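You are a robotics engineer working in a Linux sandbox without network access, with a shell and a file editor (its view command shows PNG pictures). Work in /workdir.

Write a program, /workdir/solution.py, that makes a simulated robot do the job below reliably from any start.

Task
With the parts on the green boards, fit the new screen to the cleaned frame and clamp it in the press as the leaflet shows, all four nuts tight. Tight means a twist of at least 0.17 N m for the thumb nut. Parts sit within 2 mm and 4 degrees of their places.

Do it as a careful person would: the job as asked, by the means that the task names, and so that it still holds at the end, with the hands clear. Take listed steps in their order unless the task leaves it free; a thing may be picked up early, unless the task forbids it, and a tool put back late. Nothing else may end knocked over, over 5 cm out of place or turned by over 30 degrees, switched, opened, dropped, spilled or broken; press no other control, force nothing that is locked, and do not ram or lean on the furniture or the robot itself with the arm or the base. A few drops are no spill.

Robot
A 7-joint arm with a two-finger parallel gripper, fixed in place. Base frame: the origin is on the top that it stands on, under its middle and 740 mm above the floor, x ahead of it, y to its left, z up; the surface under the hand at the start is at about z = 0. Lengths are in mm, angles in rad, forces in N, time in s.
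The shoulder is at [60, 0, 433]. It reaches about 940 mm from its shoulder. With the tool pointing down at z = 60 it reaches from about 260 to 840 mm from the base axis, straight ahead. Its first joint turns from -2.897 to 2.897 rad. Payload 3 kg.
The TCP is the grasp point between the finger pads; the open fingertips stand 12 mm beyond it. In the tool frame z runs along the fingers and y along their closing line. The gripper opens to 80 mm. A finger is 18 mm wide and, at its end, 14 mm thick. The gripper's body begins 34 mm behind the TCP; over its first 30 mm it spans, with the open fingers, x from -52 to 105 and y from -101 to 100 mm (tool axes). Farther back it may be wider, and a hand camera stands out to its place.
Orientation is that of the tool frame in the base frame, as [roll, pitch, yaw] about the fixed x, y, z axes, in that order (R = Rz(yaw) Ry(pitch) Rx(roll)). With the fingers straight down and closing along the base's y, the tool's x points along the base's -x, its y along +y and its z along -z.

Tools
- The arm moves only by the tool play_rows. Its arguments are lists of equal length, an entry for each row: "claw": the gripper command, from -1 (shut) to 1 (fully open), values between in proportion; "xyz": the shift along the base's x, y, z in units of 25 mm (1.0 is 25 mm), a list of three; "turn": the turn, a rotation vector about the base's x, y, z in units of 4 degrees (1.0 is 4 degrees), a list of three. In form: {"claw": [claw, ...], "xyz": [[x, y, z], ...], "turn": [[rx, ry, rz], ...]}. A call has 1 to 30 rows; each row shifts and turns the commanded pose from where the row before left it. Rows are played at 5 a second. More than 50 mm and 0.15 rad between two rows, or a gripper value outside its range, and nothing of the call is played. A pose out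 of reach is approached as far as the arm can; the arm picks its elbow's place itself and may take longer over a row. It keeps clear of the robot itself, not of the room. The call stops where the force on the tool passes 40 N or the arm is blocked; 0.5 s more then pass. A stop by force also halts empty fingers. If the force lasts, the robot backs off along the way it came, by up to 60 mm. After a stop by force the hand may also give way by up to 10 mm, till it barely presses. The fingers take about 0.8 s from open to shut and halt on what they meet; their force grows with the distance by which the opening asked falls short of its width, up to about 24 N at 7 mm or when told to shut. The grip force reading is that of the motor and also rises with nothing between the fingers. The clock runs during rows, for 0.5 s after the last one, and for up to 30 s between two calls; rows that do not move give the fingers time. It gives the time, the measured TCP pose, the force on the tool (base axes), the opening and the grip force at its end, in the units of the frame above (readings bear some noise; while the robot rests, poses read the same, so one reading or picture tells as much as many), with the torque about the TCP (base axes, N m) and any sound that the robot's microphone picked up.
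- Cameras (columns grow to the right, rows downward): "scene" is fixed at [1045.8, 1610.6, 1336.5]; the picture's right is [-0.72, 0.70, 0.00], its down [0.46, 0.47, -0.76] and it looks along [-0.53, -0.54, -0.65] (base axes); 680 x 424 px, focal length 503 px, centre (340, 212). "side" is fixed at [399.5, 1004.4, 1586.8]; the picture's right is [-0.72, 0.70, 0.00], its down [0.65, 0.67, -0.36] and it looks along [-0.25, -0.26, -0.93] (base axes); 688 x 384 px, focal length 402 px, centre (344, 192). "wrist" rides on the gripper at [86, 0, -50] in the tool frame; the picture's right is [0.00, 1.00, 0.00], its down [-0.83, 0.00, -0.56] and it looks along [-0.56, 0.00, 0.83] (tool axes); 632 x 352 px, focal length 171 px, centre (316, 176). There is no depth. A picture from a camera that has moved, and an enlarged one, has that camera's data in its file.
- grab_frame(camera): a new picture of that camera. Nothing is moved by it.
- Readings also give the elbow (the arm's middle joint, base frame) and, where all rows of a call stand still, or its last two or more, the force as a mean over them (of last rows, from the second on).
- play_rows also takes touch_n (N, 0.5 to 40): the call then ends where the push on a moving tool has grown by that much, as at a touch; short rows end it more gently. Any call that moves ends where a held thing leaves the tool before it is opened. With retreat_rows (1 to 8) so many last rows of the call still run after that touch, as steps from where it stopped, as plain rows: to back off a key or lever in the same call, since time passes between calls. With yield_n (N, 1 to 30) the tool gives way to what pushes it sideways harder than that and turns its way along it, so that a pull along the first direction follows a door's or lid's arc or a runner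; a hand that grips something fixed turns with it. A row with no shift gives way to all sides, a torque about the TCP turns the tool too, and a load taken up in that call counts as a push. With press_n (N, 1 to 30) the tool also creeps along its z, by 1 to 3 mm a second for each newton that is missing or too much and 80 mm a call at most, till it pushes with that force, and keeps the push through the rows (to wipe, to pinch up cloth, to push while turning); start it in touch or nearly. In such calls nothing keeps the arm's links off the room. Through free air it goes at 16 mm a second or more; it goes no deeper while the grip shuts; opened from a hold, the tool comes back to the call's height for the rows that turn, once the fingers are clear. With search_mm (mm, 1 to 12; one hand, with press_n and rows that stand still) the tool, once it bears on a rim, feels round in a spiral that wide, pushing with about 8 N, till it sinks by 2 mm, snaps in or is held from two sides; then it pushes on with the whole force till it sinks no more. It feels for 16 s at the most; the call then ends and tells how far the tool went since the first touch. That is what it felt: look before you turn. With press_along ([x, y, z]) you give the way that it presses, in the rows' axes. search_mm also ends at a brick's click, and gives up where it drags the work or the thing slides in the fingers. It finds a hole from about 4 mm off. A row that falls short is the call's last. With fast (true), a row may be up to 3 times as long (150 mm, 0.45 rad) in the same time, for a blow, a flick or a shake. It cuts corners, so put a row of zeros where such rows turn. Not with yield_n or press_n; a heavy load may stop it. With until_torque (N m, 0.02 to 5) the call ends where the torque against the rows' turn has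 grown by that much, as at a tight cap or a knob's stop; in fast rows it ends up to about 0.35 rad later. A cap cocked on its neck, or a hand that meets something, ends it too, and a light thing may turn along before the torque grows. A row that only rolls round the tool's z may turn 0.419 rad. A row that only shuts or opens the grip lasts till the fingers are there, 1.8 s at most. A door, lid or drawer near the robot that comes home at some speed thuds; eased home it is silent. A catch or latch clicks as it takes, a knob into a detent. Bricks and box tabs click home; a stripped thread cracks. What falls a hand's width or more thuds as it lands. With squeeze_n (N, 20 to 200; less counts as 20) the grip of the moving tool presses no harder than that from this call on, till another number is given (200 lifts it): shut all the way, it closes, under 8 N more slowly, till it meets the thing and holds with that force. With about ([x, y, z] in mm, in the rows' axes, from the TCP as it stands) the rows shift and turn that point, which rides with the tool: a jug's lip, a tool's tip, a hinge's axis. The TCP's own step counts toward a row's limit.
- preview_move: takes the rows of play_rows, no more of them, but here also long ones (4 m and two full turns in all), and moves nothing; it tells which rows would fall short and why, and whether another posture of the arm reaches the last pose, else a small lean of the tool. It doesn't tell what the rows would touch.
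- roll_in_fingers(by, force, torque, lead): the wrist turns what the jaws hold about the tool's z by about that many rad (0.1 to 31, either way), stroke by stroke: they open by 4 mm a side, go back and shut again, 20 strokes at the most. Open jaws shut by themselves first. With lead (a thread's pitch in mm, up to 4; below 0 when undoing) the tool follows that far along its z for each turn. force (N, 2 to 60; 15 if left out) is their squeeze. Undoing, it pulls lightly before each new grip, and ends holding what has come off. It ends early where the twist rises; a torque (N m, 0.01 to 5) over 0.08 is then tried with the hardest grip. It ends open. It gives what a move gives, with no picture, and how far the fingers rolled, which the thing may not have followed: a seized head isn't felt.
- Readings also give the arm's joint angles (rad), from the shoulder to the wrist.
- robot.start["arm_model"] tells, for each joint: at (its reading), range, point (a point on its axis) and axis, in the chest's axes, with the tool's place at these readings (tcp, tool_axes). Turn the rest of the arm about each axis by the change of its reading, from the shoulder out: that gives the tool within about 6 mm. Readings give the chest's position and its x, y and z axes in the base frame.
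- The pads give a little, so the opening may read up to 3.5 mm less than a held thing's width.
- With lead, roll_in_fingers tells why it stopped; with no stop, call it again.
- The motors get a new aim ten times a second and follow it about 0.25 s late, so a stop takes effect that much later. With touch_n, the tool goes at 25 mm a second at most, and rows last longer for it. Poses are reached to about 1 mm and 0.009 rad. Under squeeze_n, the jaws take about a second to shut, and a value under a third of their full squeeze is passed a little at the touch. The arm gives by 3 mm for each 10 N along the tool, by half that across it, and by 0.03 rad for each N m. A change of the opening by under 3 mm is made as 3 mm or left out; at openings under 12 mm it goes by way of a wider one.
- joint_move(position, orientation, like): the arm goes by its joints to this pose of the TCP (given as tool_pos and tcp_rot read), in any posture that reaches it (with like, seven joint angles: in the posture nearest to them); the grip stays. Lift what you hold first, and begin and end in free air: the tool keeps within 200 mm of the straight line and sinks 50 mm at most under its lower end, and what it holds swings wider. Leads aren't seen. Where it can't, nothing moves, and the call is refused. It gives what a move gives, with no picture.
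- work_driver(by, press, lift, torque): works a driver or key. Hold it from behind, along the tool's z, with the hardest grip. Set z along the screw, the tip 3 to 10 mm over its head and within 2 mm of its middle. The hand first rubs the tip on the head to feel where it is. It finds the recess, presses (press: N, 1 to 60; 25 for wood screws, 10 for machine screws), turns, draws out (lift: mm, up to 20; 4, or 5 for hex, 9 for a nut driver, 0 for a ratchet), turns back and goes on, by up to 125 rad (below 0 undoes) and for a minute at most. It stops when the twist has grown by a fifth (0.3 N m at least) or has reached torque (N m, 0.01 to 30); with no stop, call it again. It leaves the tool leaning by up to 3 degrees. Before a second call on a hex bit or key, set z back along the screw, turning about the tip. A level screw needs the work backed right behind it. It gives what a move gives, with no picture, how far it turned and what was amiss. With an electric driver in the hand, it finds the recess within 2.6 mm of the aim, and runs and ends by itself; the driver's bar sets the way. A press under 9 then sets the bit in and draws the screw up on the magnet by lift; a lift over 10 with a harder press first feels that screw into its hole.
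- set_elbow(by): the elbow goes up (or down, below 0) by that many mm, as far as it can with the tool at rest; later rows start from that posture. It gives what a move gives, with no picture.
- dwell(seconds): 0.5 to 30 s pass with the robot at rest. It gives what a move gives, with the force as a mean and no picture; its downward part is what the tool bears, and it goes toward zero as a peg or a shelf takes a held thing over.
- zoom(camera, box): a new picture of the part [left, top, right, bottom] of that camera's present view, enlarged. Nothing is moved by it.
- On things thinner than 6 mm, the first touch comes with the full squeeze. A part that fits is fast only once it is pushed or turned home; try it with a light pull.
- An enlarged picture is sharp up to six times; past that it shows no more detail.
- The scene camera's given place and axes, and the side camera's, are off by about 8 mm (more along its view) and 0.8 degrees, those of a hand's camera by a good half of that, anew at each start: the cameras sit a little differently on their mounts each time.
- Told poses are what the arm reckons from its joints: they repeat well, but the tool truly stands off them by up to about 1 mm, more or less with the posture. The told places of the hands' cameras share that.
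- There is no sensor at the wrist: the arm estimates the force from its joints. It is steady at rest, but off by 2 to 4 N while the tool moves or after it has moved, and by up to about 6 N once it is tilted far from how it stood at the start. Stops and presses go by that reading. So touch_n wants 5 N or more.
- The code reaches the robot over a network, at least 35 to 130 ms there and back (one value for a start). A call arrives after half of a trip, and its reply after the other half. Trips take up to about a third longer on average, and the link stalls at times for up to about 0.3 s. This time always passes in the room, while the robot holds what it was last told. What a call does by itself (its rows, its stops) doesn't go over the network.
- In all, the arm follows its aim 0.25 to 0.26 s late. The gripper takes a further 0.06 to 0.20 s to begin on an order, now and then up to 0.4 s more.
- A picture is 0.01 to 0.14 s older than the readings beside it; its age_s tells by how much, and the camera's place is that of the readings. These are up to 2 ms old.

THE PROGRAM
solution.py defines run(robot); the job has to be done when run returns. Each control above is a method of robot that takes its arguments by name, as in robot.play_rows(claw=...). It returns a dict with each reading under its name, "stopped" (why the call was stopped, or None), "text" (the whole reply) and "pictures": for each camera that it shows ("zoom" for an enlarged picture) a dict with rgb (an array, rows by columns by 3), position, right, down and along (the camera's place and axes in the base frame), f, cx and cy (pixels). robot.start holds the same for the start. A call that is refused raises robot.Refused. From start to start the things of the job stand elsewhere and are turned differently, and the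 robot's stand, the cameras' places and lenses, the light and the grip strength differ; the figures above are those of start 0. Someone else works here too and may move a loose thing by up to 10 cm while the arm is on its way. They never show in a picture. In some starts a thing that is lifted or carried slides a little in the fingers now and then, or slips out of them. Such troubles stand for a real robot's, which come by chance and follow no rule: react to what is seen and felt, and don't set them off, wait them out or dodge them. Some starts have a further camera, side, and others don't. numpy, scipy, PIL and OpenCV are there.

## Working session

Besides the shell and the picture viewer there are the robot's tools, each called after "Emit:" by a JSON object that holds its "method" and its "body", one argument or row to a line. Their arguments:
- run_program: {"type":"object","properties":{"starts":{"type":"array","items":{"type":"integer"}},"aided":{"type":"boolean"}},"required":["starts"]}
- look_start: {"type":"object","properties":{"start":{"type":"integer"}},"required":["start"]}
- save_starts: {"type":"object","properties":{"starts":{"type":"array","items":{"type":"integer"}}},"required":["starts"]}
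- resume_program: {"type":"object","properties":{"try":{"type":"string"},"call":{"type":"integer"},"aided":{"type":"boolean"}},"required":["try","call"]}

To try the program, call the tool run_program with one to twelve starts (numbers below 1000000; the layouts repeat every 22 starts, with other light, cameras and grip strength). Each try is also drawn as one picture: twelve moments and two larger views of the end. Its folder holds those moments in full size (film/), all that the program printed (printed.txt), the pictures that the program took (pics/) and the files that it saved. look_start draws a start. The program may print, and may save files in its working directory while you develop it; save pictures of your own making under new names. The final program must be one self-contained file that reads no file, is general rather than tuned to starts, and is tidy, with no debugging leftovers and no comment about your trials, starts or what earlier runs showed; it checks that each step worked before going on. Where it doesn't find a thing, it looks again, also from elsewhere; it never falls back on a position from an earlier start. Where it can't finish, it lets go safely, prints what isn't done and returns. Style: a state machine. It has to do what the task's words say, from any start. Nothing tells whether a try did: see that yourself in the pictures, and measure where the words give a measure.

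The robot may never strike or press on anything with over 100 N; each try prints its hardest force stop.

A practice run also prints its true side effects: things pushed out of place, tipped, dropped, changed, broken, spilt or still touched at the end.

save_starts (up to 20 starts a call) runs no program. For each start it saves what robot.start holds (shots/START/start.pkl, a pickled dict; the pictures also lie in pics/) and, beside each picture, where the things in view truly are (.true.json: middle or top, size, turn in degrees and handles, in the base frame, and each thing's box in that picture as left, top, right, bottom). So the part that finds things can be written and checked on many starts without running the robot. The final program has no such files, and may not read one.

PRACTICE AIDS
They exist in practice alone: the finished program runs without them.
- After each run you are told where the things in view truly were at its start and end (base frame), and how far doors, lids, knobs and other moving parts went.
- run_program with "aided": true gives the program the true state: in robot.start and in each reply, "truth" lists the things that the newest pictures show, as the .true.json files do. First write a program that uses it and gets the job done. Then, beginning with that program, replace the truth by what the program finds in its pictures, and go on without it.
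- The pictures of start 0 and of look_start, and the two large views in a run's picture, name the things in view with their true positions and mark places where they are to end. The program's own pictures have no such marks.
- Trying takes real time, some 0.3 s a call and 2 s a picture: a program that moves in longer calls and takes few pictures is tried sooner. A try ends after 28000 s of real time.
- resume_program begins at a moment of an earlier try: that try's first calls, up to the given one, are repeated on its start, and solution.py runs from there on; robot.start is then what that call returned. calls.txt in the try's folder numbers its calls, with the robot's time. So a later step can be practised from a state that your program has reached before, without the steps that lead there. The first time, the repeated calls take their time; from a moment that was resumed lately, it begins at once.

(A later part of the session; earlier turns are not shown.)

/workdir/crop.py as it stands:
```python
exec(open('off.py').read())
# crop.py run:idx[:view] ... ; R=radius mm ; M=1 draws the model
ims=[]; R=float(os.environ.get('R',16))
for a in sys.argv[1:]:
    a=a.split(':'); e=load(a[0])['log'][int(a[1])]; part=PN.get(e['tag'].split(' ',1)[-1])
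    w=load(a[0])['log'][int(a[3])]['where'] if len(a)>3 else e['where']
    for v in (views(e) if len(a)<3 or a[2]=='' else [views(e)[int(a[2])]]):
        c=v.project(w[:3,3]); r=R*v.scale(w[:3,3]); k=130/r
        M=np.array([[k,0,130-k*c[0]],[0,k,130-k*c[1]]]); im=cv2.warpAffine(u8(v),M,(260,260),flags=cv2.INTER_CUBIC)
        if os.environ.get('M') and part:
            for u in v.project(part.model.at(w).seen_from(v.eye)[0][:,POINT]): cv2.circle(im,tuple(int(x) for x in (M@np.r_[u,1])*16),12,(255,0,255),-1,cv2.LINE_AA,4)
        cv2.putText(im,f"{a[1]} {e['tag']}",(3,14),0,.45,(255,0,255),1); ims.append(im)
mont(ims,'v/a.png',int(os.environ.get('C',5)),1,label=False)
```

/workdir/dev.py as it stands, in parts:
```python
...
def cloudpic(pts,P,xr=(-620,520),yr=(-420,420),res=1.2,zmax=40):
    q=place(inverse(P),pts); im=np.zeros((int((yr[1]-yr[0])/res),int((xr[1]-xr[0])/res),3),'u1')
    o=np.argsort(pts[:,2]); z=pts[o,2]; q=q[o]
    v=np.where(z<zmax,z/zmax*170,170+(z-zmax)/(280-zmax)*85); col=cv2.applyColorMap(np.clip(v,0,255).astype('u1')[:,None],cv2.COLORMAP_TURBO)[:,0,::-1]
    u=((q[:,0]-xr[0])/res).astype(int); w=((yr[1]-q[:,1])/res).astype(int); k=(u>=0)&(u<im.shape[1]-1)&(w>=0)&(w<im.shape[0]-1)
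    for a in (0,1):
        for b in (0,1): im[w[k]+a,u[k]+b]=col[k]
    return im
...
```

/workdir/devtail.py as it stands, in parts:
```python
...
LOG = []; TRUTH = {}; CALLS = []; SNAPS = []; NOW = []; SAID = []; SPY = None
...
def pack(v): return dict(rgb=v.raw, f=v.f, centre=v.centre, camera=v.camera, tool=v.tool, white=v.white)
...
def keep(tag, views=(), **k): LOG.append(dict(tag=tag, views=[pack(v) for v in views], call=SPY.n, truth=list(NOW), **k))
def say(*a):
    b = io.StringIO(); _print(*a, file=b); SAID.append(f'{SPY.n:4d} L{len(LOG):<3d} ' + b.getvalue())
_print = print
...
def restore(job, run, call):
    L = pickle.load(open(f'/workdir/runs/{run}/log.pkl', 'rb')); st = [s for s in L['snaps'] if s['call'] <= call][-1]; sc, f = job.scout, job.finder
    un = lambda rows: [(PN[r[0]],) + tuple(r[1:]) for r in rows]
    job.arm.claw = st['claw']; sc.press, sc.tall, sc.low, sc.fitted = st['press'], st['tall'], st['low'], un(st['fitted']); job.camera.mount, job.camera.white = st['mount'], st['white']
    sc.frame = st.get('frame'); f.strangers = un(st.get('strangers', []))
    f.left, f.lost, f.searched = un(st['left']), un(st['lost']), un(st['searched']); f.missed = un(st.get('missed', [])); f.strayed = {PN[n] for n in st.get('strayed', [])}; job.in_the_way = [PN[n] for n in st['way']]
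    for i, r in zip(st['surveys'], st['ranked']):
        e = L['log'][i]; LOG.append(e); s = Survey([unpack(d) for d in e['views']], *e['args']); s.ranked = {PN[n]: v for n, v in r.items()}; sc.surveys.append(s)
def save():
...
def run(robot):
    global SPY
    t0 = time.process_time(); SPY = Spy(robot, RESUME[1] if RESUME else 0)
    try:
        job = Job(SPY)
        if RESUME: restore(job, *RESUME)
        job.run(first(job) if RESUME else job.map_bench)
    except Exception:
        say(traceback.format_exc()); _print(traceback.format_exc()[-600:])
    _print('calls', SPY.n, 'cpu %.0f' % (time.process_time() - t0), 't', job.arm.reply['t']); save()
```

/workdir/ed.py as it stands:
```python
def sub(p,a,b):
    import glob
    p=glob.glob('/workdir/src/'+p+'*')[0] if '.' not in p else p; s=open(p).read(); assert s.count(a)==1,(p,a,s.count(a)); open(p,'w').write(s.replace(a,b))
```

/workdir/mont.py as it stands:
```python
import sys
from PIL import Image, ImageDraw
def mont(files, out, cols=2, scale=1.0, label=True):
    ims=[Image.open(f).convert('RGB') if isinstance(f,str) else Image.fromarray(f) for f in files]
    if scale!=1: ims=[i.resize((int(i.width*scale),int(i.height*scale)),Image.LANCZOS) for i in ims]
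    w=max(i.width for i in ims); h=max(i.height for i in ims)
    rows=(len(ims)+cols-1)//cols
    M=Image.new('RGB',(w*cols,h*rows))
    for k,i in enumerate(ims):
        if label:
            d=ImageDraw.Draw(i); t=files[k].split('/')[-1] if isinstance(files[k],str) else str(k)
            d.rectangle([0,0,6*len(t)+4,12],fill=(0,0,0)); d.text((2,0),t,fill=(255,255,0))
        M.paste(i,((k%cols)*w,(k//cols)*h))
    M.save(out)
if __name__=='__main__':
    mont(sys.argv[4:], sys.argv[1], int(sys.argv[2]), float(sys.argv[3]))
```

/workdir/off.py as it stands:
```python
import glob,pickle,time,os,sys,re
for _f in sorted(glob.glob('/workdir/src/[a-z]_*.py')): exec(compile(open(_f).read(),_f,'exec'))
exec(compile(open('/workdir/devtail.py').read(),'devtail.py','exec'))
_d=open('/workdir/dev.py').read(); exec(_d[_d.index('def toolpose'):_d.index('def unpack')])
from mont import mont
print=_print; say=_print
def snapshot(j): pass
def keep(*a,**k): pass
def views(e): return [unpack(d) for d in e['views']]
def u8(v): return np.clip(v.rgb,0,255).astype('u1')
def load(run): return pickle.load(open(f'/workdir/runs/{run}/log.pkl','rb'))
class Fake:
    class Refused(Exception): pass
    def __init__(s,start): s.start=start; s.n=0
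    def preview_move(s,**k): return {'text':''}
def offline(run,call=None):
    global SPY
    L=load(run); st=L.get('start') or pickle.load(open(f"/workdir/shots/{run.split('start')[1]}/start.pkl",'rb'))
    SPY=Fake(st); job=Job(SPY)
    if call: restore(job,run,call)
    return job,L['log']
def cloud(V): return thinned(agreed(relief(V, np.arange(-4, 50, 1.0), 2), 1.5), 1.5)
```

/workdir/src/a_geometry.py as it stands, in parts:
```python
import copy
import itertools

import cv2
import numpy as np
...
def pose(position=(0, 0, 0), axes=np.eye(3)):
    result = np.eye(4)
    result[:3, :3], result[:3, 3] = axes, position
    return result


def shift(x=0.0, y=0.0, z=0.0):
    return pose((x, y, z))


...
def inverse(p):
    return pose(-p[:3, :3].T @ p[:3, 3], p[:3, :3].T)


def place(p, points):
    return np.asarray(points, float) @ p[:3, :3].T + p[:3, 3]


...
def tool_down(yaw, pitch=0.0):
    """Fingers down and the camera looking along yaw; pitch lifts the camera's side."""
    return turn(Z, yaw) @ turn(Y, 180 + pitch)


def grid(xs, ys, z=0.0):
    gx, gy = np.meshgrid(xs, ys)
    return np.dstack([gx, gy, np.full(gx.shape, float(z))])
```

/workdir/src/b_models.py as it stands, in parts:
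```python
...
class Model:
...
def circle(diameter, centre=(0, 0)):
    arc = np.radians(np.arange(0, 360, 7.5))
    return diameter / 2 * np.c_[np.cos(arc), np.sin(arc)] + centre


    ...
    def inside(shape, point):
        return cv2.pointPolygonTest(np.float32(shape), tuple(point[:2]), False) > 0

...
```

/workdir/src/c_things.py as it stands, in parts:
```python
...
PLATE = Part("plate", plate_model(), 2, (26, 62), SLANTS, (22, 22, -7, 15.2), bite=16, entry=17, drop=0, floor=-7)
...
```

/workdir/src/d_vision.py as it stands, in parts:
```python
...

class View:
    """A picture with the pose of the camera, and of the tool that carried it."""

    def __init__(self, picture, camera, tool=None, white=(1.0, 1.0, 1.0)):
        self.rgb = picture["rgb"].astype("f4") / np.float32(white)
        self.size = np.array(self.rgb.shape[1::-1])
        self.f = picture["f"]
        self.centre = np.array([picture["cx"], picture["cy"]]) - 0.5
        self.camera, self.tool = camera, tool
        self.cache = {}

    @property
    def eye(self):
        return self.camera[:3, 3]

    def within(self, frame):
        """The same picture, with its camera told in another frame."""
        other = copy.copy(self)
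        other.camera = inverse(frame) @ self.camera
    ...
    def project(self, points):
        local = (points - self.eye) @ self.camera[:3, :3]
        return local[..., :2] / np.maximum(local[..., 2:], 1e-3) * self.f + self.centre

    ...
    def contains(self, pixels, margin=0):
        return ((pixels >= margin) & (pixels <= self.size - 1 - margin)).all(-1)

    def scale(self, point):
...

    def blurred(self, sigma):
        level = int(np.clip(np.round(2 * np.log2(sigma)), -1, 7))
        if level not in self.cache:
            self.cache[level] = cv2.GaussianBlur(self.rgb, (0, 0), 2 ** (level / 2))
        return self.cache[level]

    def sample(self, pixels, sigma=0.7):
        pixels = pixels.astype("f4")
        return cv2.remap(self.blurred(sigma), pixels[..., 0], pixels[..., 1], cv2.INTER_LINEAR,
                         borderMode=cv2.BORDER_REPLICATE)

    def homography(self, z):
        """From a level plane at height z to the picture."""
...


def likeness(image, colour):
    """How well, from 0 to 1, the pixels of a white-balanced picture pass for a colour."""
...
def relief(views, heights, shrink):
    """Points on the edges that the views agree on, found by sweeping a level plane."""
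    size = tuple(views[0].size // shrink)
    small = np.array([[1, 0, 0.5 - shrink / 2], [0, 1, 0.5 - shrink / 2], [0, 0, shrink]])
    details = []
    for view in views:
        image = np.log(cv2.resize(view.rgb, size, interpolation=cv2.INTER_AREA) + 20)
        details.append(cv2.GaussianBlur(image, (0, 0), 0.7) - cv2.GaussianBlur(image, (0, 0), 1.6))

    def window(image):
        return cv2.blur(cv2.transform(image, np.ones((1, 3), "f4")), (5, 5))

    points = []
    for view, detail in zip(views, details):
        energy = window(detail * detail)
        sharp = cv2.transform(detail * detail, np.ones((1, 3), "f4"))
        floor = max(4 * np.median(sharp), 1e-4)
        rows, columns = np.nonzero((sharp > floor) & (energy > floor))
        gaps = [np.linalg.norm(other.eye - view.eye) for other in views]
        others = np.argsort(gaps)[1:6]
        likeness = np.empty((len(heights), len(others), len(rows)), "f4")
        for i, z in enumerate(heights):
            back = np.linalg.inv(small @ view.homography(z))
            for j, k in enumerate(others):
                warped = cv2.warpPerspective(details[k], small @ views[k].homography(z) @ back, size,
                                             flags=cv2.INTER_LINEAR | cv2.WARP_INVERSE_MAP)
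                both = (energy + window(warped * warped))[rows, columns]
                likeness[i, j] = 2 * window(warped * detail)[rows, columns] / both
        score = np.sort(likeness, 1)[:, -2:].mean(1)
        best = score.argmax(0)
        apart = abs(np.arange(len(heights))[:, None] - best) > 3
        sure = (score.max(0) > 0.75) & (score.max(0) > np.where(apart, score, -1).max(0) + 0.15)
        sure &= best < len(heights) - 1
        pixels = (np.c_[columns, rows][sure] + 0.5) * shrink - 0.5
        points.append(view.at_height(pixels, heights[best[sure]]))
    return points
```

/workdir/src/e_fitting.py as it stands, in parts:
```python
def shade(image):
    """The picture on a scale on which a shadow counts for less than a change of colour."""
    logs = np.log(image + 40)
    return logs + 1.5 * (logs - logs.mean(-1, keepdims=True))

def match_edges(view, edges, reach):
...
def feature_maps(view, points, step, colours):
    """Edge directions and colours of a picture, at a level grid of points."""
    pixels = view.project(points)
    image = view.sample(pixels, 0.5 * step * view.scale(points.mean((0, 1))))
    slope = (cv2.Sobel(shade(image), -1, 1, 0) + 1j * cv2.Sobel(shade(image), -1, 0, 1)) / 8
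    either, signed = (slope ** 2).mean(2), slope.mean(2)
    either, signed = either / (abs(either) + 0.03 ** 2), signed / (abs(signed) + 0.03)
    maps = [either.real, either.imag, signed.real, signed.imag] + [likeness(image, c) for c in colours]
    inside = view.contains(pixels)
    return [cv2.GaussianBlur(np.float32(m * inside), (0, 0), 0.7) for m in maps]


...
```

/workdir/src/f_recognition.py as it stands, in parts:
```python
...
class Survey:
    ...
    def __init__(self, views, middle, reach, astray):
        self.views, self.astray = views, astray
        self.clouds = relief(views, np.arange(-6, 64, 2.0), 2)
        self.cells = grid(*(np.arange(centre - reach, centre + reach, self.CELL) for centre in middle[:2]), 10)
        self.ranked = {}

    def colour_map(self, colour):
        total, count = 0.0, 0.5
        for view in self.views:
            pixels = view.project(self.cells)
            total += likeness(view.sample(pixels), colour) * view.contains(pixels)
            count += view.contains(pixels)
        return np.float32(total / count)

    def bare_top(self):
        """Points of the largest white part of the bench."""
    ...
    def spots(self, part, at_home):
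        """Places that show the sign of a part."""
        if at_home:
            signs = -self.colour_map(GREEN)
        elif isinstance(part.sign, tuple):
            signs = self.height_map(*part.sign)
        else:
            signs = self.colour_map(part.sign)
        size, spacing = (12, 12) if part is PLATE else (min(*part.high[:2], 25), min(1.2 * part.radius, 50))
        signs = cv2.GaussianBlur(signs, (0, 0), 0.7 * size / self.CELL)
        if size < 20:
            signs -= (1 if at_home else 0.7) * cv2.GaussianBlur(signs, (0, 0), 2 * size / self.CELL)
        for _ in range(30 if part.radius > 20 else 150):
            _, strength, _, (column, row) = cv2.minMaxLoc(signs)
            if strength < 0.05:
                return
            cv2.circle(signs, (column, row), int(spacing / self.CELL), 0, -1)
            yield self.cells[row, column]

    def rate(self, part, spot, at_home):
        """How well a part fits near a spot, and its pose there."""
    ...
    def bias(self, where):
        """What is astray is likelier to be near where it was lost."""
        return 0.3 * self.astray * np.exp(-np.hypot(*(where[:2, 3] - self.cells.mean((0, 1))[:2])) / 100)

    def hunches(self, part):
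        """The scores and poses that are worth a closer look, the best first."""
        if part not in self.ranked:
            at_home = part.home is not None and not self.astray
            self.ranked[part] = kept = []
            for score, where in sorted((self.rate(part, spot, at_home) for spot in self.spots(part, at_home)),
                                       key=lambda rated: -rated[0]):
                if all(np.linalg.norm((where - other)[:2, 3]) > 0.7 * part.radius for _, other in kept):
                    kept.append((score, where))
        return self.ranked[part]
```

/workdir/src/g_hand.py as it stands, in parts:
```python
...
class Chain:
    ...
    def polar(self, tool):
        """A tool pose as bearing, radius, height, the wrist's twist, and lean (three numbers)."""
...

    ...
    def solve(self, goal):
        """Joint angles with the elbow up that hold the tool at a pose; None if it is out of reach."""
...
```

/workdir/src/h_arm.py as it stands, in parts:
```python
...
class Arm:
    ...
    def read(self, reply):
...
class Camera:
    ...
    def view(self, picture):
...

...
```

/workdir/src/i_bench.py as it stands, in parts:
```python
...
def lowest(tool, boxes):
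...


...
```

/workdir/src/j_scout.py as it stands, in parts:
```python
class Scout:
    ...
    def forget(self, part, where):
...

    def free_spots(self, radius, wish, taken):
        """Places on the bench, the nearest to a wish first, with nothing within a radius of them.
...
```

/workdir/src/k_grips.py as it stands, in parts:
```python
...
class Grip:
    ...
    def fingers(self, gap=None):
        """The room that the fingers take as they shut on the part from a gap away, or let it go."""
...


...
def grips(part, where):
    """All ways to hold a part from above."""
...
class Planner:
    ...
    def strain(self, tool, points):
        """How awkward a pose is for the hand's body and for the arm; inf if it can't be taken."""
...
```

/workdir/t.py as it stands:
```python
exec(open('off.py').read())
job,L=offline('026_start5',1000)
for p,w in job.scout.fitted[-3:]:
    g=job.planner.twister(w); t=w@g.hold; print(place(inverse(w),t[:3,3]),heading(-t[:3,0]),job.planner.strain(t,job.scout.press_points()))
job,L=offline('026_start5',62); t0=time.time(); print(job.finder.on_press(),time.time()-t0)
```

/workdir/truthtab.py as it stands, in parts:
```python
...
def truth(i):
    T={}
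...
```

```bash
cd /workdir; ./S 030_start1 0 140; echo; ./S 030_start11 0 100; python3 truthtab.py 2>&1 | head -60
```

```text
  55 L1   survey 16
  72 L1   press [637.0 289.4  12.5] 44.966962400052644
  72 L1   STEP 0 plate park
  72 L1   leads plate [0.84, 0.64, 0.54, 0.54, 0.28, 0.28, 0.26]
  81 L1   examine plate [719.2 392.4  24.2] -> [719.1 393.1  28.4] tilt 0 belief 0.71 T[-0.1,,0.9,-0.4] t0 y0
  81 L2   >> Trouble: there is no way to take hold of the plate
  81 L2     in state plan_aside
  88 L2   examine plate [719.1 393.1  28.4] -> [719.2 393.1  28.2] tilt 0 belief 0.70 T[-0.2,,0.9,-0.2] t0 y0
  88 L3   >> Trouble: there is no way to take hold of the plate
  88 L3     in state plan_aside
  95 L3   examine plate [719.2 393.1  28.2] -> [719.4 393.0  28.8] tilt 0 belief 0.70 T[-0.4,,1.0,-0.8] t0 y0
  95 L4   >> Trouble: there is no way to take hold of the plate
  95 L4     in state plan_aside
 102 L4   examine plate [719.4 393.0  28.8] -> [719.3 392.9  28.4] tilt 0 belief 0.54 T[-0.3,,1.1,-0.4] t0 y0
 102 L5   >> Trouble: there is no way to take hold of the plate
 102 L5     in state plan_aside
 109 L5   examine plate [719.3 392.9  28.4] -> [719.5 393.0  28.6] tilt 0 belief 0.68 T[-0.5,,1.0,-0.6] t0 y0
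 109 L6   >> Trouble: there is no way to take hold of the plate
 109 L6     in state plan_aside
 116 L6   examine plate [719.5 393.0  28.6] -> [718.7 393.4  29.4] tilt 0 belief 0.64 T[,0.3,,0.6,-1.4] t0 y0
 116 L7   >> Trouble: there is no way to take hold of the plate
 116 L7     in state plan_aside
 123 L7   examine plate [718.7 393.4  29.4] -> [719.1 392.7  29.4] tilt 0 belief 0.63 T[-0.1,,1.3,-1.4] t0 y0
 123 L8   >> Trouble: there is no way to take hold of the plate
 123 L8     in state plan_aside
 130 L8   examine plate [719.1 392.7  29.4] -> [719.0 393.0  28.6] tilt 0 belief 0.69 T[-0.0,,1.0,-0.6] t0 y0
 130 L9   >> Trouble: there is no way to take hold of the plate
 130 L9     in state plan_aside
 137 L9   examine plate [719.0 393.0  28.6] -> [719.2 392.8  29.2] tilt 0 belief 0.67 T[-0.2,,1.2,-1.2] t0 y0
 137 L10  >> Trouble: there is no way to take hold of the plate
 137 L10    in state plan_aside

  47 L1   survey 16
  64 L1   press [565.2 218.3  12.0] 44.87371147969926
  64 L1   STEP 0 plate park
  64 L1   leads plate [0.69, 0.51, 0.47, 0.42, 0.36, 0.32, 0.27]
  71 L1   examine plate [762.2 445.0  16.2] -> [759.8 447.3  23.5] tilt 7 belief 0.53 T[1.2,0.7,1.5] t6 y0
  71 L2   >> Trouble: there is no way to take hold of the plate
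  71 L2     in state plan_aside
  78 L2   examine plate [759.8 447.3  23.5] -> [760.1 447.2  23.9] tilt 7 belief 0.48 T[0.9,0.8,1.1] t6 y0
  87 L3   examine plate [760.1 447.2  23.9] -> [760.5 447.3  23.6] tilt 7 belief 0.53 T[0.5,0.7,1.4] t6 y0
  87 L4   >> Trouble: there is no way to take hold of the plate
  87 L4     in state plan_aside
  95 L4   examine plate [760.5 447.3  23.6] -> [760.6 447.5  23.3] tilt 7 belief 0.57 T[0.4,0.5,1.7] t6 y0
  95 L5   >> Trouble: there is no way to take hold of the plate
  95 L5     in state plan_aside
0 h45 c(600,185): fra(244,130) sto(-43,117,z9) sto(-280,-70,z13,T90) pla(270,-16) scr(237,53) sle(15,117) sle(-94,-106) sle(-115,58) sle(-46,-67) nut(32,-137) nut(101,-142) nut(72,157) nut(-118,112,z12,T90)
1 h45 c(628,294): fra(187,191) sto(20,221,z9) sto(-284,-34,z14) rea(-287,-80,z7) pla(135,7) scr(198,114) sle(-242,-186) sle(-131,212) sle(-13,178) sle(-150,114,z13) nut(-7,98) nut(-38,-118) nut(-299,202) nut(-239,-281)
2 h90 c(292,400): fra(280,77) sto(29,-82,z9) sto(-273,-20,z14) rea(-378,-39,z7) pla(328,-55) scr(276,-1) sle(-90,93) sle(-321,85,z13) sle(-38,-111) sle(-84,-126) nut(141,-113) nut(-274,-229) nut(-34,110)
3 h90 c(294,505): pla(-398,-46) gla(-420,-121) fra(218,183) sto(-297,-108,z14) sto(-303,-21,z14) rea(-222,31,z7) boa(-390,24) lea(20,-285) boa(242,86) pla(290,33) scr(237,107) sle(112,-153) sle(37,-104) nut(-42,-117) nut(28,154) nut(-241,-261) nut(-99,-85) boa(-232,-16)
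4 h45 c(494,150): gla(-420,-121) fra(294,109) sto(-24,-116,z9) sto(-261,-125,z14) rea(-116,-58,z2) lea(29,-277) boa(270,12) pla(350,-49,T9) scr(276,33,T9) sle(-8,129) sle(-109,87) sle(-171,75,z13) nut(99,-117) nut(-131,15,z10,T43) nut(-100,-123) nut(-140,200) boa(-232,-17)
5 h45 c(494,150): fra(282,92) sto(-89,94,z9) sto(-248,-115,z14,T3) lea(20,-285) boa(261,-5) pla(265,-36) scr(265,16) sle(-266,4,z13) sle(-238,-50,z13) sle(-70,-84) sle(5,-133) nut(-103,293) nut(-325,89,z13) nut(-29,178) nut(-116,186) boa(-232,-17)
6 h45 c(600,256): fra(246,166) sto(-283,-183,z9) sto(-46,-115,z9) rea(-189,159,z2) lea(20,-285) boa(250,66) pla(258,38) scr(249,88) sle(-49,187) sle(-336,112,T90) sle(-119,114) sle(-120,-123) nut(37,116) nut(-82,114) nut(-230,215) nut(-133,202) boa(-232,-17)
7 h45 c(565,291): fra(253,114) sto(-116,-47,z8,T90) sto(-271,-257,z9) lea(24,-270) boa(246,15) pla(154,-24,T2) scr(249,36) sle(-232,-76,z13) sle(-278,42,z13) sle(-343,64,T90) nut(105,149) nut(-41,-139) nut(-58,163) nut(-223,172) boa(-232,-16)
8 h90 c(294,505): pla(-420,-14) fra(234,71) sto(-85,82,z9) sto(-257,-23,z14) rea(-409,-89,z7) boa(-414,56) lea(20,-285) boa(231,-28) pla(275,-87) scr(232,-6) sle(105,25,T90) nut(29,78) nut(22,-100) nut(-55,-108) boa(-232,-16)
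9 h45 c(530,185): fra(234,176) sto(-274,3,z14) sto(-5,-131,z9) rea(-81,-46,z14) pla(227,44) scr(234,99) sle(-336,-131,T90) sle(-165,222) sle(-242,-236) sle(63,145) nut(63,-128) nut(-96,91) nut(-36,78) nut(-203,61,z13) boa(-232,-16)
10 h90 c(244,555): fra(228,67) sto(-256,-240,z9) sto(-174,201,z9) boa(-390,24) lea(20,-285) boa(227,-33) pla(158,-59,T2) scr(227,-11,T2) sle(-22,231) sle(-60,87) sle(-108,153) sle(-41,-96) nut(-240,-131,z13) nut(49,-139) nut(-243,-34,z13) nut(-295,-32,z13) boa(-232,-16)
11 h45 c(565,220): gla(-434,-117) fra(177,180) sto(3,-84,z9) sto(-268,-212,z9) rea(-390,-29,z11,T54) lea(20,-284) boa(203,84) pla(300,23,T6) scr(197,105) sle(-53,-90) sle(-109,143) sle(-34,-152) nut(-80,235) nut(-63,107) nut(-82,295) nut(-87,-139)
12 h45 c(565,291): fra(263,95) sto(-157,23,z14) sto(-220,-224,z9) rea(-242,-55,z7) lea(43,-277) boa(248,-4) pla(269,-38) scr(251,18) sle(-8,119) sle(-86,-134) sle(-102,117) sle(-246,259) nut(-34,214) nut(55,102) nut(-41,-121) nut(-301,13,z13) boa(-232,-16)
13 h90 c(294,605): pla(-398,-46) gla(-420,-121) fra(169,184) sto(-247,42,z14) sto(-23,79,z9) rea(31,101,z2) boa(-390,24) lea(9,-275) boa(218,96) pla(202,77,T2) scr(207,116,T2) sle(-15,-114) sle(-319,-192) sle(-324,29,z13) sle(-201,60,z13) nut(-244,-264) nut(-139,119,z13) nut(-34,194) nut(-275,163) boa(-232,-16)
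14 h45 c(553,299): fra(239,190) sto(-53,65,z9) sto(-308,-38,z14) rea(-275,222,z2) pla(292,47) scr(249,112) sle(-116,261) sle(-191,69,z13) sle(-213,258) sle(92,-81) nut(-240,-35,z13) nut(-286,-126,z13) nut(-86,166) nut(81,-134) boa(-229,-14)
15 h45 c(565,150): fra(282,94) spe(-378,99) sto(-250,-86,z16) sto(-81,-128,z9) rea(-280,-70,z7) lea(-1,-280) boa(268,-5) pla(31,104,T5) scr(272,17) sle(-294,170) sle(-167,193) sle(-300,17,z13) sle(69,-91) nut(-285,-153,z13) nut(-264,84,z13) nut(33,-140) nut(-99,203) boa(-232,-16)
16 h90 c(305,504): pla(-406,-17) gla(-419,-94) fra(287,166) sto(-92,-67,z8,T90) sto(-158,54,z14) rea(-376,-57,z7) boa(-407,54) lea(21,-274) boa(265,69) pla(-15,118,T6) scr(270,90) sle(-85,-119) sle(53,-128) sle(-196,59,z13) sle(-156,124,z13) nut(-277,-150,z13) nut(-36,-60) nut(-105,267) nut(-151,173) boa(-234,-17)
17 h90 c(303,501): pla(-394,-37) fra(231,173) spe(-374,108) sto(-251,44,z14) sto(-292,-142,z14) rea(59,-58,z2) boa(-386,33) lea(24,-276) boa(251,75) pla(302,12) scr(247,97) sle(23,166) sle(-137,222) sle(-11,-99) sle(94,-125) nut(-204,177) nut(-60,159) nut(39,-120) nut(-55,-97) boa(-232,-15)
18 h45 c(545,228): fra(207,90) sto(-300,15,z14) sto(-273,83,z14) rea(-181,128,z5,T37) lea(53,-286) boa(246,-2) pla(319,12,T8) scr(238,19,T8) sle(60,68) sle(67,134) sle(-63,68) sle(-89,-94) nut(-58,111) nut(-2,-142) nut(-147,22,z13) nut(-110,211) boa(-229,-14)
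19 h-45 c(220,-565): pla(-398,-46) fra(273,102) spe(-377,99) sto(-239,202,z9) sto(-179,51,z14) rea(-345,167,z2) lea(69,-272) boa(270,2) pla(273,-31) scr(271,24) sle(121,157) sle(-68,90) sle(-35,84) sle(-144,67,z13) nut(-225,-226) nut(-82,311) nut(-42,-90) nut(-106,19) boa(-232,-15)
```

```bash
cd /workdir; R=40 M=1 C=3 python3 crop.py 030_start9:13 030_start9:24 030_start9:15 ; cp v/a.png v/b.png; python3 - <<'E'
exec(open('/workdir/off.py').read())
L=load('030_start9')['log']
for i,e in enumerate(L): print(i,e['tag'],e['call'],len(e['views']),end=' | ')
E
```

```text
0 survey 43 15 | 1 look plate 67 3 | 2 pre plate 73 1 | 3 around 106 8 | 4 look fingerprint reader 114 3 | 5 pre fingerprint reader 119 1 | 6 look fingerprint reader 127 3 | 7 around 145 9 | 8 look fingerprint reader 152 3 | 9 pre fingerprint reader 157 1 | 10 pre fingerprint reader 165 1 | 11 look end stop 183 3 | 12 pre end stop 188 1 | 13 hand end stop 200 1 | 14 check end stop 216 3 | 15 look end stop 223 3 | 16 look end stop 231 3 | 17 around 249 9 | 18 look end stop 257 3 | 19 pre end stop 262 1 | 20 look end stop 289 3 | 21 pre end stop 294 1 | 22 look end stop 322 3 | 23 pre end stop 328 1 | 24 hand end stop 338 1 | 25 look end stop 358 3 | 26 look end stop 365 3 | 27 look end stop 372 3 | 28 look end stop 379 3 | 29 look end stop 386 3 | 30 look end stop 393 3 | 31 look end stop 400 3 | 32 look end stop 407 3 | 33 look end stop 414 3 | 34 look end stop 421 3 | 35 look end stop 428 3 | 36 around 441 6 | 37 look end stop 448 3 | 38 look end stop 455 3 | 39 pre end stop 461 1 | 
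```

View /workdir/v/b.png

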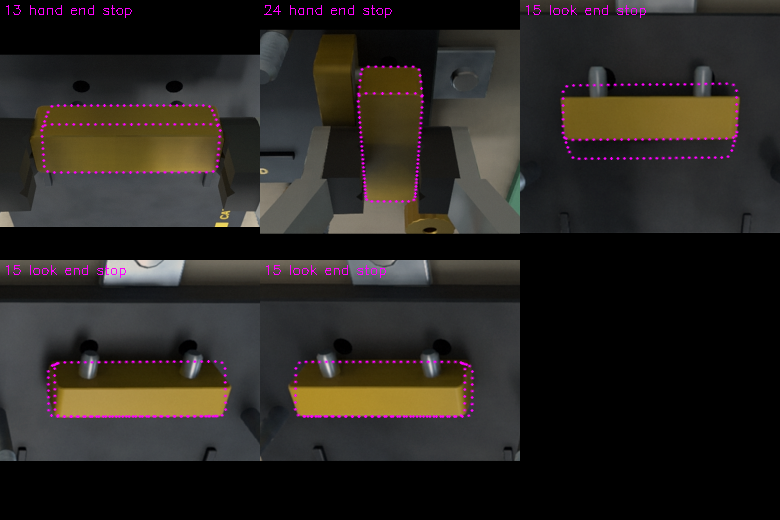

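```bash
cd /workdir; cp -r src old/src_030; python3 - <<'E'
from ed import sub
sub('a_','import copy\nimport itertools\n','import copy\nimport functools\nimport itertools\n')
sub('d_','''class View:
    """A picture with the pose of the camera, and of the tool that carried it."""

    def __init__(self, picture, camera, tool=None, white=(1.0, 1.0, 1.0)):
        self.rgb = picture["rgb"].astype("f4") / np.float32(white)
        self.size = np.array(self.rgb.shape[1::-1])
        self.f = picture["f"]
        self.centre = np.array([picture["cx"], picture["cy"]]) - 0.5
        self.camera, self.tool = camera, tool
        self.cache = {}
''','''class Image:
    """The pixels of a picture, and the gains that balance its white."""

    def __init__(self, rgb, white):
        self.rgb, self.white = np.asarray(rgb, "u1"), np.float32(white)

    def balanced(self):
        return cv2.transform(np.float32(self.rgb), np.diag(1 / self.white))

    @functools.lru_cache(maxsize=15)
    def blurred(self, level):
        return cv2.GaussianBlur(self.balanced(), (0, 0), 2 ** (level / 2))


class View:
    """A picture with the pose of the camera, and of the tool that carried it."""

    def __init__(self, picture, camera, tool, white):
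        self.image = Image(picture["rgb"], white)
        self.size = np.array(self.image.rgb.shape[1::-1])
        self.f = picture["f"]
        self.centre = np.array([picture["cx"], picture["cy"]]) - 0.5
        self.camera, self.tool = camera, tool
''')
sub('d_','''    def blurred(self, sigma):
        level = int(np.clip(np.round(2 * np.log2(sigma)), -1, 7))
        if level not in self.cache:
            self.cache[level] = cv2.GaussianBlur(self.rgb, (0, 0), 2 ** (level / 2))
        return self.cache[level]

    def sample(self, pixels, sigma=0.7):
        pixels = pixels.astype("f4")
        return cv2.remap(self.blurred(sigma), pixels[..., 0], pixels[..., 1], cv2.INTER_LINEAR,
                         borderMode=cv2.BORDER_REPLICATE)
''','''    def sample(self, pixels, sigma=0.7):
        image = self.image.blurred(min(max(round(2 * np.log2(sigma)), -1), 7))
        return cv2.remap(image, pixels.astype("f4"), None, cv2.INTER_LINEAR, borderMode=cv2.BORDER_REPLICATE)
''')
sub('d_','cv2.resize(view.rgb, size,','cv2.resize(view.image.balanced(), size,')
sub('d_','''        likeness = np.empty((len(heights), len(others), len(rows)), "f4")
        for i, z in enumerate(heights):
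            back = np.linalg.inv(small @ view.homography(z))
            for j, k in enumerate(others):
''','''        score = np.empty((len(heights), len(rows)), "f4")
        for i, z in enumerate(heights):
            back, agreement = np.linalg.inv(small @ view.homography(z)), []
            for k in others:
''')
sub('d_','''                likeness[i, j] = 2 * window(warped * detail)[rows, columns] / both
        score = np.sort(likeness, 1)[:, -2:].mean(1)
''','''                agreement.append(2 * window(warped * detail)[rows, columns] / both)
            score[i] = np.sort(agreement, 0)[-2:].mean(0)
''')
sub('d_','''    logs = np.log(image + 40)
    return logs + 1.5 * (logs - logs.mean(-1, keepdims=True))
''','''    return np.log(image + 40) @ np.float32(2.5 * np.eye(3) - 0.5)
''')
sub('d_','''        return ((pixels >= margin) & (pixels <= self.size - 1 - margin)).all(-1)
''','''        inside = (pixels >= margin) & (pixels <= self.size - 1 - margin)
        return inside[..., 0] & inside[..., 1]
''')
sub('a_','''    gx, gy = np.meshgrid(xs, ys)
    return np.dstack([gx, gy, np.full(gx.shape, float(z))])
''','''    points = np.full((len(ys), len(xs), 3), float(z))
    points[..., 0], points[..., 1] = xs, np.reshape(ys, (-1, 1))
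    return points
''')
E
sed -i 's/def u8(v): .*/def u8(v): return np.clip(v.image.balanced(),0,255).astype("u1")/' off.py; grep -n "\.rgb\|\.raw" dev.py off.py crop.py devtail.py | cut -c1-200; grep -n "^def \|^class " dev.py; sed -n '/def toolpose/,/def unpack/p' dev.py | cut -c1-220
```

```text
dev.py:19:    if im is None: im=cv2.resize(np.clip(view.rgb,0,255).astype('u1'),None,fx=scale,fy=scale,interpolation=cv2.INTER_CUBIC)
dev.py:26:    im=np.clip(cv2.remap(view.rgb,uv[...,0],uv[...,1],cv2.INTER_CUBIC),0,255); im=(255*(im/255.)**gamma).astype('u1'); ov=im.copy()
dev.py:39:def u8(v): return np.clip(v.rgb,0,255).astype('u1')
devtail.py:10:def pack(v): return dict(rgb=v.raw, f=v.f, centre=v.centre, camera=v.camera, tool=v.tool, white=v.white)
devtail.py:14:    _vi(self, picture, camera, tool, white); self.raw = picture['rgb']; self.white = white
5:def keep(*a,**k): pass
6:def truth_of(*a): return ''
9:def toolpose(r): return pose(r['tool_pos'],Rotation.from_euler('xyz',r['tcp_rot']).as_matrix())
10:def cloudpic(pts,P,xr=(-620,520),yr=(-420,420),res=1.2,zmax=40):
18:def draw(view,model,scale=2,boxes=(),im=None,col=(255,0,0)):
23:def planeview(view,F,xr,yr,res,step=5,gamma=1):
33:def unpack(d):
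35:def load(run):
38:def views(e): return [unpack(d) for d in e['views']]
39:def u8(v): return np.clip(v.rgb,0,255).astype('u1')
def toolpose(r): return pose(r['tool_pos'],Rotation.from_euler('xyz',r['tcp_rot']).as_matrix())
def cloudpic(pts,P,xr=(-620,520),yr=(-420,420),res=1.2,zmax=40):
    q=place(inverse(P),pts); im=np.zeros((int((yr[1]-yr[0])/res),int((xr[1]-xr[0])/res),3),'u1')
    o=np.argsort(pts[:,2]); z=pts[o,2]; q=q[o]
    v=np.where(z<zmax,z/zmax*170,170+(z-zmax)/(280-zmax)*85); col=cv2.applyColorMap(np.clip(v,0,255).astype('u1')[:,None],cv2.COLORMAP_TURBO)[:,0,::-1]
    u=((q[:,0]-xr[0])/res).astype(int); w=((yr[1]-q[:,1])/res).astype(int); k=(u>=0)&(u<im.shape[1]-1)&(w>=0)&(w<im.shape[0]-1)
    for a in (0,1):
        for b in (0,1): im[w[k]+a,u[k]+b]=col[k]
    return im
def draw(view,model,scale=2,boxes=(),im=None,col=(255,0,0)):
    if im is None: im=cv2.resize(np.clip(view.rgb,0,255).astype('u1'),None,fx=scale,fy=scale,interpolation=cv2.INTER_CUBIC)
    for u in view.project(model.seen_from(view.eye,boxes)[0][:,POINT]):
        if abs(u).max()<5000: cv2.circle(im,tuple(int(round(x)) for x in ((u+.5)*scale-.5)*16),12,col,-1,cv2.LINE_AA,4)
    return im
def planeview(view,F,xr,yr,res,step=5,gamma=1):
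    xs=np.arange(xr[0],xr[1],res); ys=np.arange(yr[1],yr[0],-res)
    uv=view.project(place(F,grid(xs,ys))).astype('f4')
    im=np.clip(cv2.remap(view.rgb,uv[...,0],uv[...,1],cv2.INTER_CUBIC),0,255); im=(255*(im/255.)**gamma).astype('u1'); ov=im.copy()
    if not step: return im
    for x in np.arange(np.ceil(xr[0]/step)*step,xr[1],step):
        u=int(round((x-xr[0])/res)); cv2.line(ov,(u,0),(u,im.shape[0]),(255,0,255),1); cv2.putText(im,f'{x:g}',(u+2,10),0,.4,(255,0,0))
    for y in np.arange(np.ceil(yr[0]/step)*step,yr[1],step):
        v=int(round((yr[1]-y)/res)); cv2.line(ov,(0,v),(im.shape[1],v),(255,0,255),1); cv2.putText(im,f'{y:g}',(2,v-2),0,.4,(255,0,0))
    return cv2.addWeighted(im,.8,ov,.2,0)
def unpack(d):Traceback (most recent call last):
  File "<stdin>", line 66, in <module>
  File "/workdir/ed.py", line 3, in sub
    p=glob.glob('/workdir/src/'+p+'*')[0] if '.' not in p else p; s=open(p).read(); assert s.count(a)==1,(p,a,s.count(a)); open(p,'w').write(s.replace(a,b))
                                                                                           ^^^^^^^^^^^^^
AssertionError: ('/workdir/src/d_vision.py', '    logs = np.log(image + 40)\n    return logs + 1.5 * (logs - logs.mean(-1, keepdims=True))\n', 0)
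```

```bash
cd /workdir; python3 - <<'E'
from ed import sub
sub('e_','''    logs = np.log(image + 40)
    return logs + 1.5 * (logs - logs.mean(-1, keepdims=True))
''','''    return np.log(image + 40) @ np.float32(2.5 * np.eye(3) - 0.5)

''')
sub('d_','''        return ((pixels >= margin) & (pixels <= self.size - 1 - margin)).all(-1)
''','''        inside = (pixels >= margin) & (pixels <= self.size - 1 - margin)
        return inside[..., 0] & inside[..., 1]
''')
sub('a_','''    gx, gy = np.meshgrid(xs, ys)
    return np.dstack([gx, gy, np.full(gx.shape, float(z))])
''','''    points = np.full((len(ys), len(xs), 3), float(z))
    points[..., 0], points[..., 1] = xs, np.reshape(ys, (-1, 1))
    return points
''')
sub('e_','''    slope = (cv2.Sobel(shade(image), -1, 1, 0) + 1j * cv2.Sobel(shade(image), -1, 0, 1)) / 8
    either, signed = (slope ** 2).mean(2), slope.mean(2)
''','''    shades, thirds = shade(image), np.full(3, 1 / 3, "f4")
    slope = (cv2.Sobel(shades, -1, 1, 0) + 1j * cv2.Sobel(shades, -1, 0, 1)) / 8
    either, signed = slope ** 2 @ thirds, slope @ thirds
''')
sub('f_','''            for score, where in sorted((self.rate(part, spot, at_home) for spot in self.spots(part, at_home)),
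                                       key=lambda rated: -rated[0]):
''','''            spots = sorted(self.spots(part, at_home), key=lambda spot: (spot[0] // 120, spot[1]))
            for score, where in sorted((self.rate(part, spot, at_home) for spot in spots), key=lambda rated: -rated[0]):
''')
sub('f_','''        self.cells = grid(*(np.arange(centre - reach, centre + reach, self.CELL) for centre in middle[:2]), 10)
''','''        self.cells = np.float32(grid(*(np.arange(c - reach, c + reach, self.CELL) for c in middle[:2]), 10))
''')
sub('f_','''        total, count = 0.0, 0.5
        for view in self.views:
            pixels = view.project(self.cells)
            total += likeness(view.sample(pixels), colour) * view.contains(pixels)
            count += view.contains(pixels)
        return np.float32(total / count)
''','''        corner = self.cells[0, 0]
        to_bench = np.array([[self.CELL, 0, corner[0]], [0, self.CELL, corner[1]], [0, 0, 1]])
        total = np.float32((0, 0.5))
        for view in self.views:
            seen = np.dstack([likeness(view.image.blurred(-1), colour), np.ones(view.size[::-1])]).astype("f4")
            total = total + cv2.warpPerspective(seen, view.homography(corner[2]) @ to_bench, self.cells.shape[1::-1],
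                                                flags=cv2.INTER_LINEAR | cv2.WARP_INVERSE_MAP)
        return total[..., 0] / total[..., 1]
''')
sub('f_','''            yield self.cells[row, column]''','''            yield self.cells[row, column].astype(float)''')
sub('f_','''np.hypot(*(where[:2, 3] - self.cells.mean((0, 1))[:2]))''','''np.hypot(*(where[:3, 3] - self.middle)[:2])''')
sub('f_','''        self.views, self.astray = views, astray''','''        self.views, self.middle, self.astray = views, middle, astray''')
s=open('devtail.py').read()
a=s.index('def pack(v)'); b=s.index('def say(')
s=s[:a]+'''def pack(v): return dict(rgb=v.image.rgb, f=v.f, centre=v.centre, camera=v.camera, tool=v.tool, white=v.image.white)
def unpack(d): return View(dict(rgb=d['rgb'],f=d['f'],cx=d['centre'][0]+.5,cy=d['centre'][1]+.5),d['camera'],d['tool'],d['white'])
def put(e):
    with open('seq.pkl', 'ab') as f: pickle.dump(e, f)
    LOG.append(dict(tag=e['tag']))
def keep(tag, views=(), **k): put(dict(tag=tag, views=[pack(v) for v in views], call=SPY.n, truth=list(NOW), **k))
def load(run, only=None):
    import os
    L = pickle.load(open(f'/workdir/runs/{run}/log.pkl', 'rb')); p = f'/workdir/runs/{run}/seq.pkl'
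    if os.path.exists(p):
        f = open(p, 'rb')
        for i in range(len(L['log'])):
            e = pickle.load(f)
            if only is None or e['tag'] in only: L['log'][i] = e
    return L
'''+s[b:]
s=s.replace("L = pickle.load(open(f'/workdir/runs/{run}/log.pkl', 'rb')); st =","L = load(run, ('survey', 'around')); st =").replace("e = L['log'][i]; LOG.append(e);","e = L['log'][i]; put(e);")
s=s.replace("_print('calls', SPY.n,","import resource; _print('peak', resource.getrusage(0).ru_maxrss // 1024, 'calls', SPY.n,")
open('devtail.py','w').write(s)
s=open('off.py').read()
s=s.replace("def load(run): return pickle.load(open(f'/workdir/runs/{run}/log.pkl','rb'))\n","def put(e): pass\n")
open('off.py','w').write(s)
s=open('dev.py').read().replace('view.rgb','view.image.balanced()'); open('dev.py','w').write(s)
E
head -5 src/e_*; tail -4 src/d_*; python3 t.py 2>&1 | cut -c1-170 | head -32; ls runs/030_start2; du -sh runs/030_start2/*
```

```text
def shade(image):
    """The picture on a scale on which a shadow counts for less than a change of colour."""
    return np.log(image + 40) @ np.float32(2.5 * np.eye(3) - 0.5)
        sure &= best < len(heights) - 1
        pixels = (np.c_[columns, rows][sure] + 0.5) * shrink - 0.5
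        points.append(view.at_height(pixels, heights[best[sure]]))
    return points
import rss 41 peak 90 cpu 1.0
log rss 81 peak 137 cpu 1.1
Traceback (most recent call last):
  File "/workdir/t.py", line 6, in <module>
    e=L[0]; V=views(e); print(V[0].rgb.shape,len(V)); rss('views')
                              ^^^^^^^^
AttributeError: 'View' object has no attribute 'rgb'
calls.txt
film
film.png
log.pkl
pics
printed.txt
said.txt
solution.py
24K	runs/030_start2/calls.txt
3.0M	runs/030_start2/film
1.4M	runs/030_start2/film.png
134M	runs/030_start2/log.pkl
55M	runs/030_start2/pics
4.0K	runs/030_start2/printed.txt
20K	runs/030_start2/said.txt
112K	runs/030_start2/solution.py
```

```bash
cd /workdir; sed -i 's/V\[0\].rgb.shape/V[0].size/' t.py; python3 t.py 2>&1 | cut -c1-170 | head -32
```

```text
import rss 41 peak 90 cpu 0.6
log rss 81 peak 137 cpu 0.7
[632 352] 16
views rss 81 peak 137 cpu 0.7
survey rss 100 peak 166 cpu 8.5
agreed rss 100 peak 166 cpu 9.1
30519 79031 18912
end stop 26 rss 134 peak 198 cpu 16.0
frame 22 rss 134 peak 198 cpu 26.1
fingerprint reader 11 rss 143 peak 198 cpu 31.6
earpiece 117 rss 143 peak 198 cpu 42.4
selfie camera 91 rss 143 peak 198 cpu 50.3
screen 17 rss 133 peak 198 cpu 58.8
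pad 6 rss 142 peak 198 cpu 61.7
sleeve 128 rss 137 peak 198 cpu 82.0
plate 8 rss 137 peak 198 cpu 87.5
thumb nut 48 rss 143 peak 198 cpu 99.3
         14272099 function calls (14220570 primitive calls) in 90.099 seconds

   Ordered by: internal time
   List reduced from 175 to 14 due to restriction <14>

   ncalls  tottime  percall  cumtime  percall filename:lineno(function)
      701   25.046    0.036   84.422    0.120 /workdir/src/e_fitting.py:89(search)
    45572    7.424    0.000    7.424    0.000 {built-in method numpy._core._multiarray_umath.c_einsum}
    25539    5.348    0.000   22.250    0.001 /workdir/src/e_fitting.py:76(feature_maps)
   373119    4.999    0.000    4.999    0.000 {method 'reduce' of 'numpy.ufunc' objects}
    48547    4.879    0.000   13.318    0.000 /workdir/src/b_models.py:30(seen_from)
   168301    2.833    0.000    2.914    0.000 /workdir/src/a_geometry.py:47(place)
   148407    2.656    0.000    2.656    0.000 {GaussianBlur}
   182288    2.563    0.000    2.563    0.000 /workdir/src/e_fitting.py:107(flat)
```

```bash
cd /workdir; cat > t.py <<'E'
exec(open('off.py').read())
for run,call,i in (('030_start1',72,1),('030_start11',64,1)):
    job,L=offline(run,call); e=L[i]; w=e['where']; ch=job.arm.chain; print(run,'shoulder',ch.shoulder,'where',w[:3,3],ch.polar(w)[:3])
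    for yaw in (0,90,180):
        print(yaw,[ (p,[ch.solve(shift(*w[:3,3])@shift(z=11+r)@tool_down(ch.polar(w)[0]+yaw,p)) is not None for r in (0,50)]) for p in (0,8,16,26,35,-8,-16,-26,-35)])
    job.part,job.where,job.points=PLATE,w,np.vstack([cloud(views(e)),job.scout.low]); job.scout.forget(PLATE,w)
    print([ (np.round(s),round(ch.polar(pose(s))[1])) for s in job.free_spots(w[:3,3])])
    G=grips(PLATE,w); print(len(G))
    ok=[g for g in G[::7] if job.planner.strain(w@g.hold,np.zeros((0,3)))<np.inf]; print(len(ok))
    if ok: 
        g=min(ok,key=lambda g:g.cost); print(g.cost,job.planner.strain(w@g.hold,job.points), lowest(w@g.hold,g.fingers()))
print(L[1]['truth'][:2])
E
python3 t.py 2>&1 | cut -c1-700
```

```text
030_start1 shoulder [ 59.8  -0.1 432.8] where [719.1 393.1  28.4] [ 30.8 767.7  28.4]
0 [(0, [True, True]), (8, [False, False]), (16, [False, False]), (26, [False, False]), (35, [False, False]), (-8, [True, True]), (-16, [True, True]), (-26, [True, True]), (-35, [True, True])]
90 [(0, [True, True]), (8, [True, True]), (16, [True, True]), (26, [True, True]), (35, [False, True]), (-8, [True, True]), (-16, [True, True]), (-26, [True, True]), (-35, [False, True])]
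180 [(0, [True, True]), (8, [True, True]), (16, [True, True]), (26, [True, True]), (35, [True, True]), (-8, [False, False]), (-16, [False, False]), (-26, [False, False]), (-35, [False, False])]
[]
11760
1044
0.3634832685567702 0.0 27.58335944164493
030_start11 shoulder [ 59.9   0.0 433.1] where [759.8 447.3  23.5] [ 32.6 830.6  23.5]
0 [(0, [False, False]), (8, [False, False]), (16, [False, False]), (26, [False, False]), (35, [False, False]), (-8, [False, False]), (-16, [False, True]), (-26, [True, True]), (-35, [True, True])]
90 [(0, [False, False]), (8, [False, False]), (16, [False, False]), (26, [False, False]), (35, [False, False]), (-8, [False, False]), (-16, [False, False]), (-26, [False, False]), (-35, [False, False])]
180 [(0, [False, False]), (8, [False, False]), (16, [False, True]), (26, [True, True]), (35, [True, True]), (-8, [False, False]), (-16, [False, False]), (-26, [False, False]), (-35, [False, False])]
[]
11760
28
1.635619389888101 1.3582462393951193 19.033384254666167
[{'name': 'cleaned phone frame', 'centre': [563.0, 472.0, 17.0], 'size': [136.0, 60.0, 8.0], 'yaw': -120.0, 'tilt': 0, 'foot_top_z': [13.0, 21.0]}, {'name': 'selfie camera', 'centre': [364.0, 163.0, 15.0], 'size': [9.0, 9.0, 4.0], 'yaw': -135.0, 'tilt': 0, 'foot_top_z': [13.0, 18.0]}]
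```

```bash
cd /workdir; cat > t.py <<'E'
exec(open('off.py').read())
ims=[]
for run,call,i in (('030_start1',72,1),('030_start11',64,1)):
    job,L=offline(run,call); sc=job.scout; e=L[i]; w=e['where']; sc.forget(PLATE,w)
    im=cloudpic(np.vstack([sc.low,sc.tall,sc.surveys[0].bare_top()]),sc.press,xr=(-620,520),yr=(-420,480),res=1.5)
    c=place(inverse(sc.press),job.arm.chain.shoulder); 
    for r in (330,740): cv2.circle(im,(int((c[0]+620)/1.5),int((480-c[1])/1.5)),int(r/1.5),(255,255,255),1)
    ims.append(im)
mont(ims,'v/a.png',2,1,label=False)
E
python3 t.py
```

```text
(no output)
```

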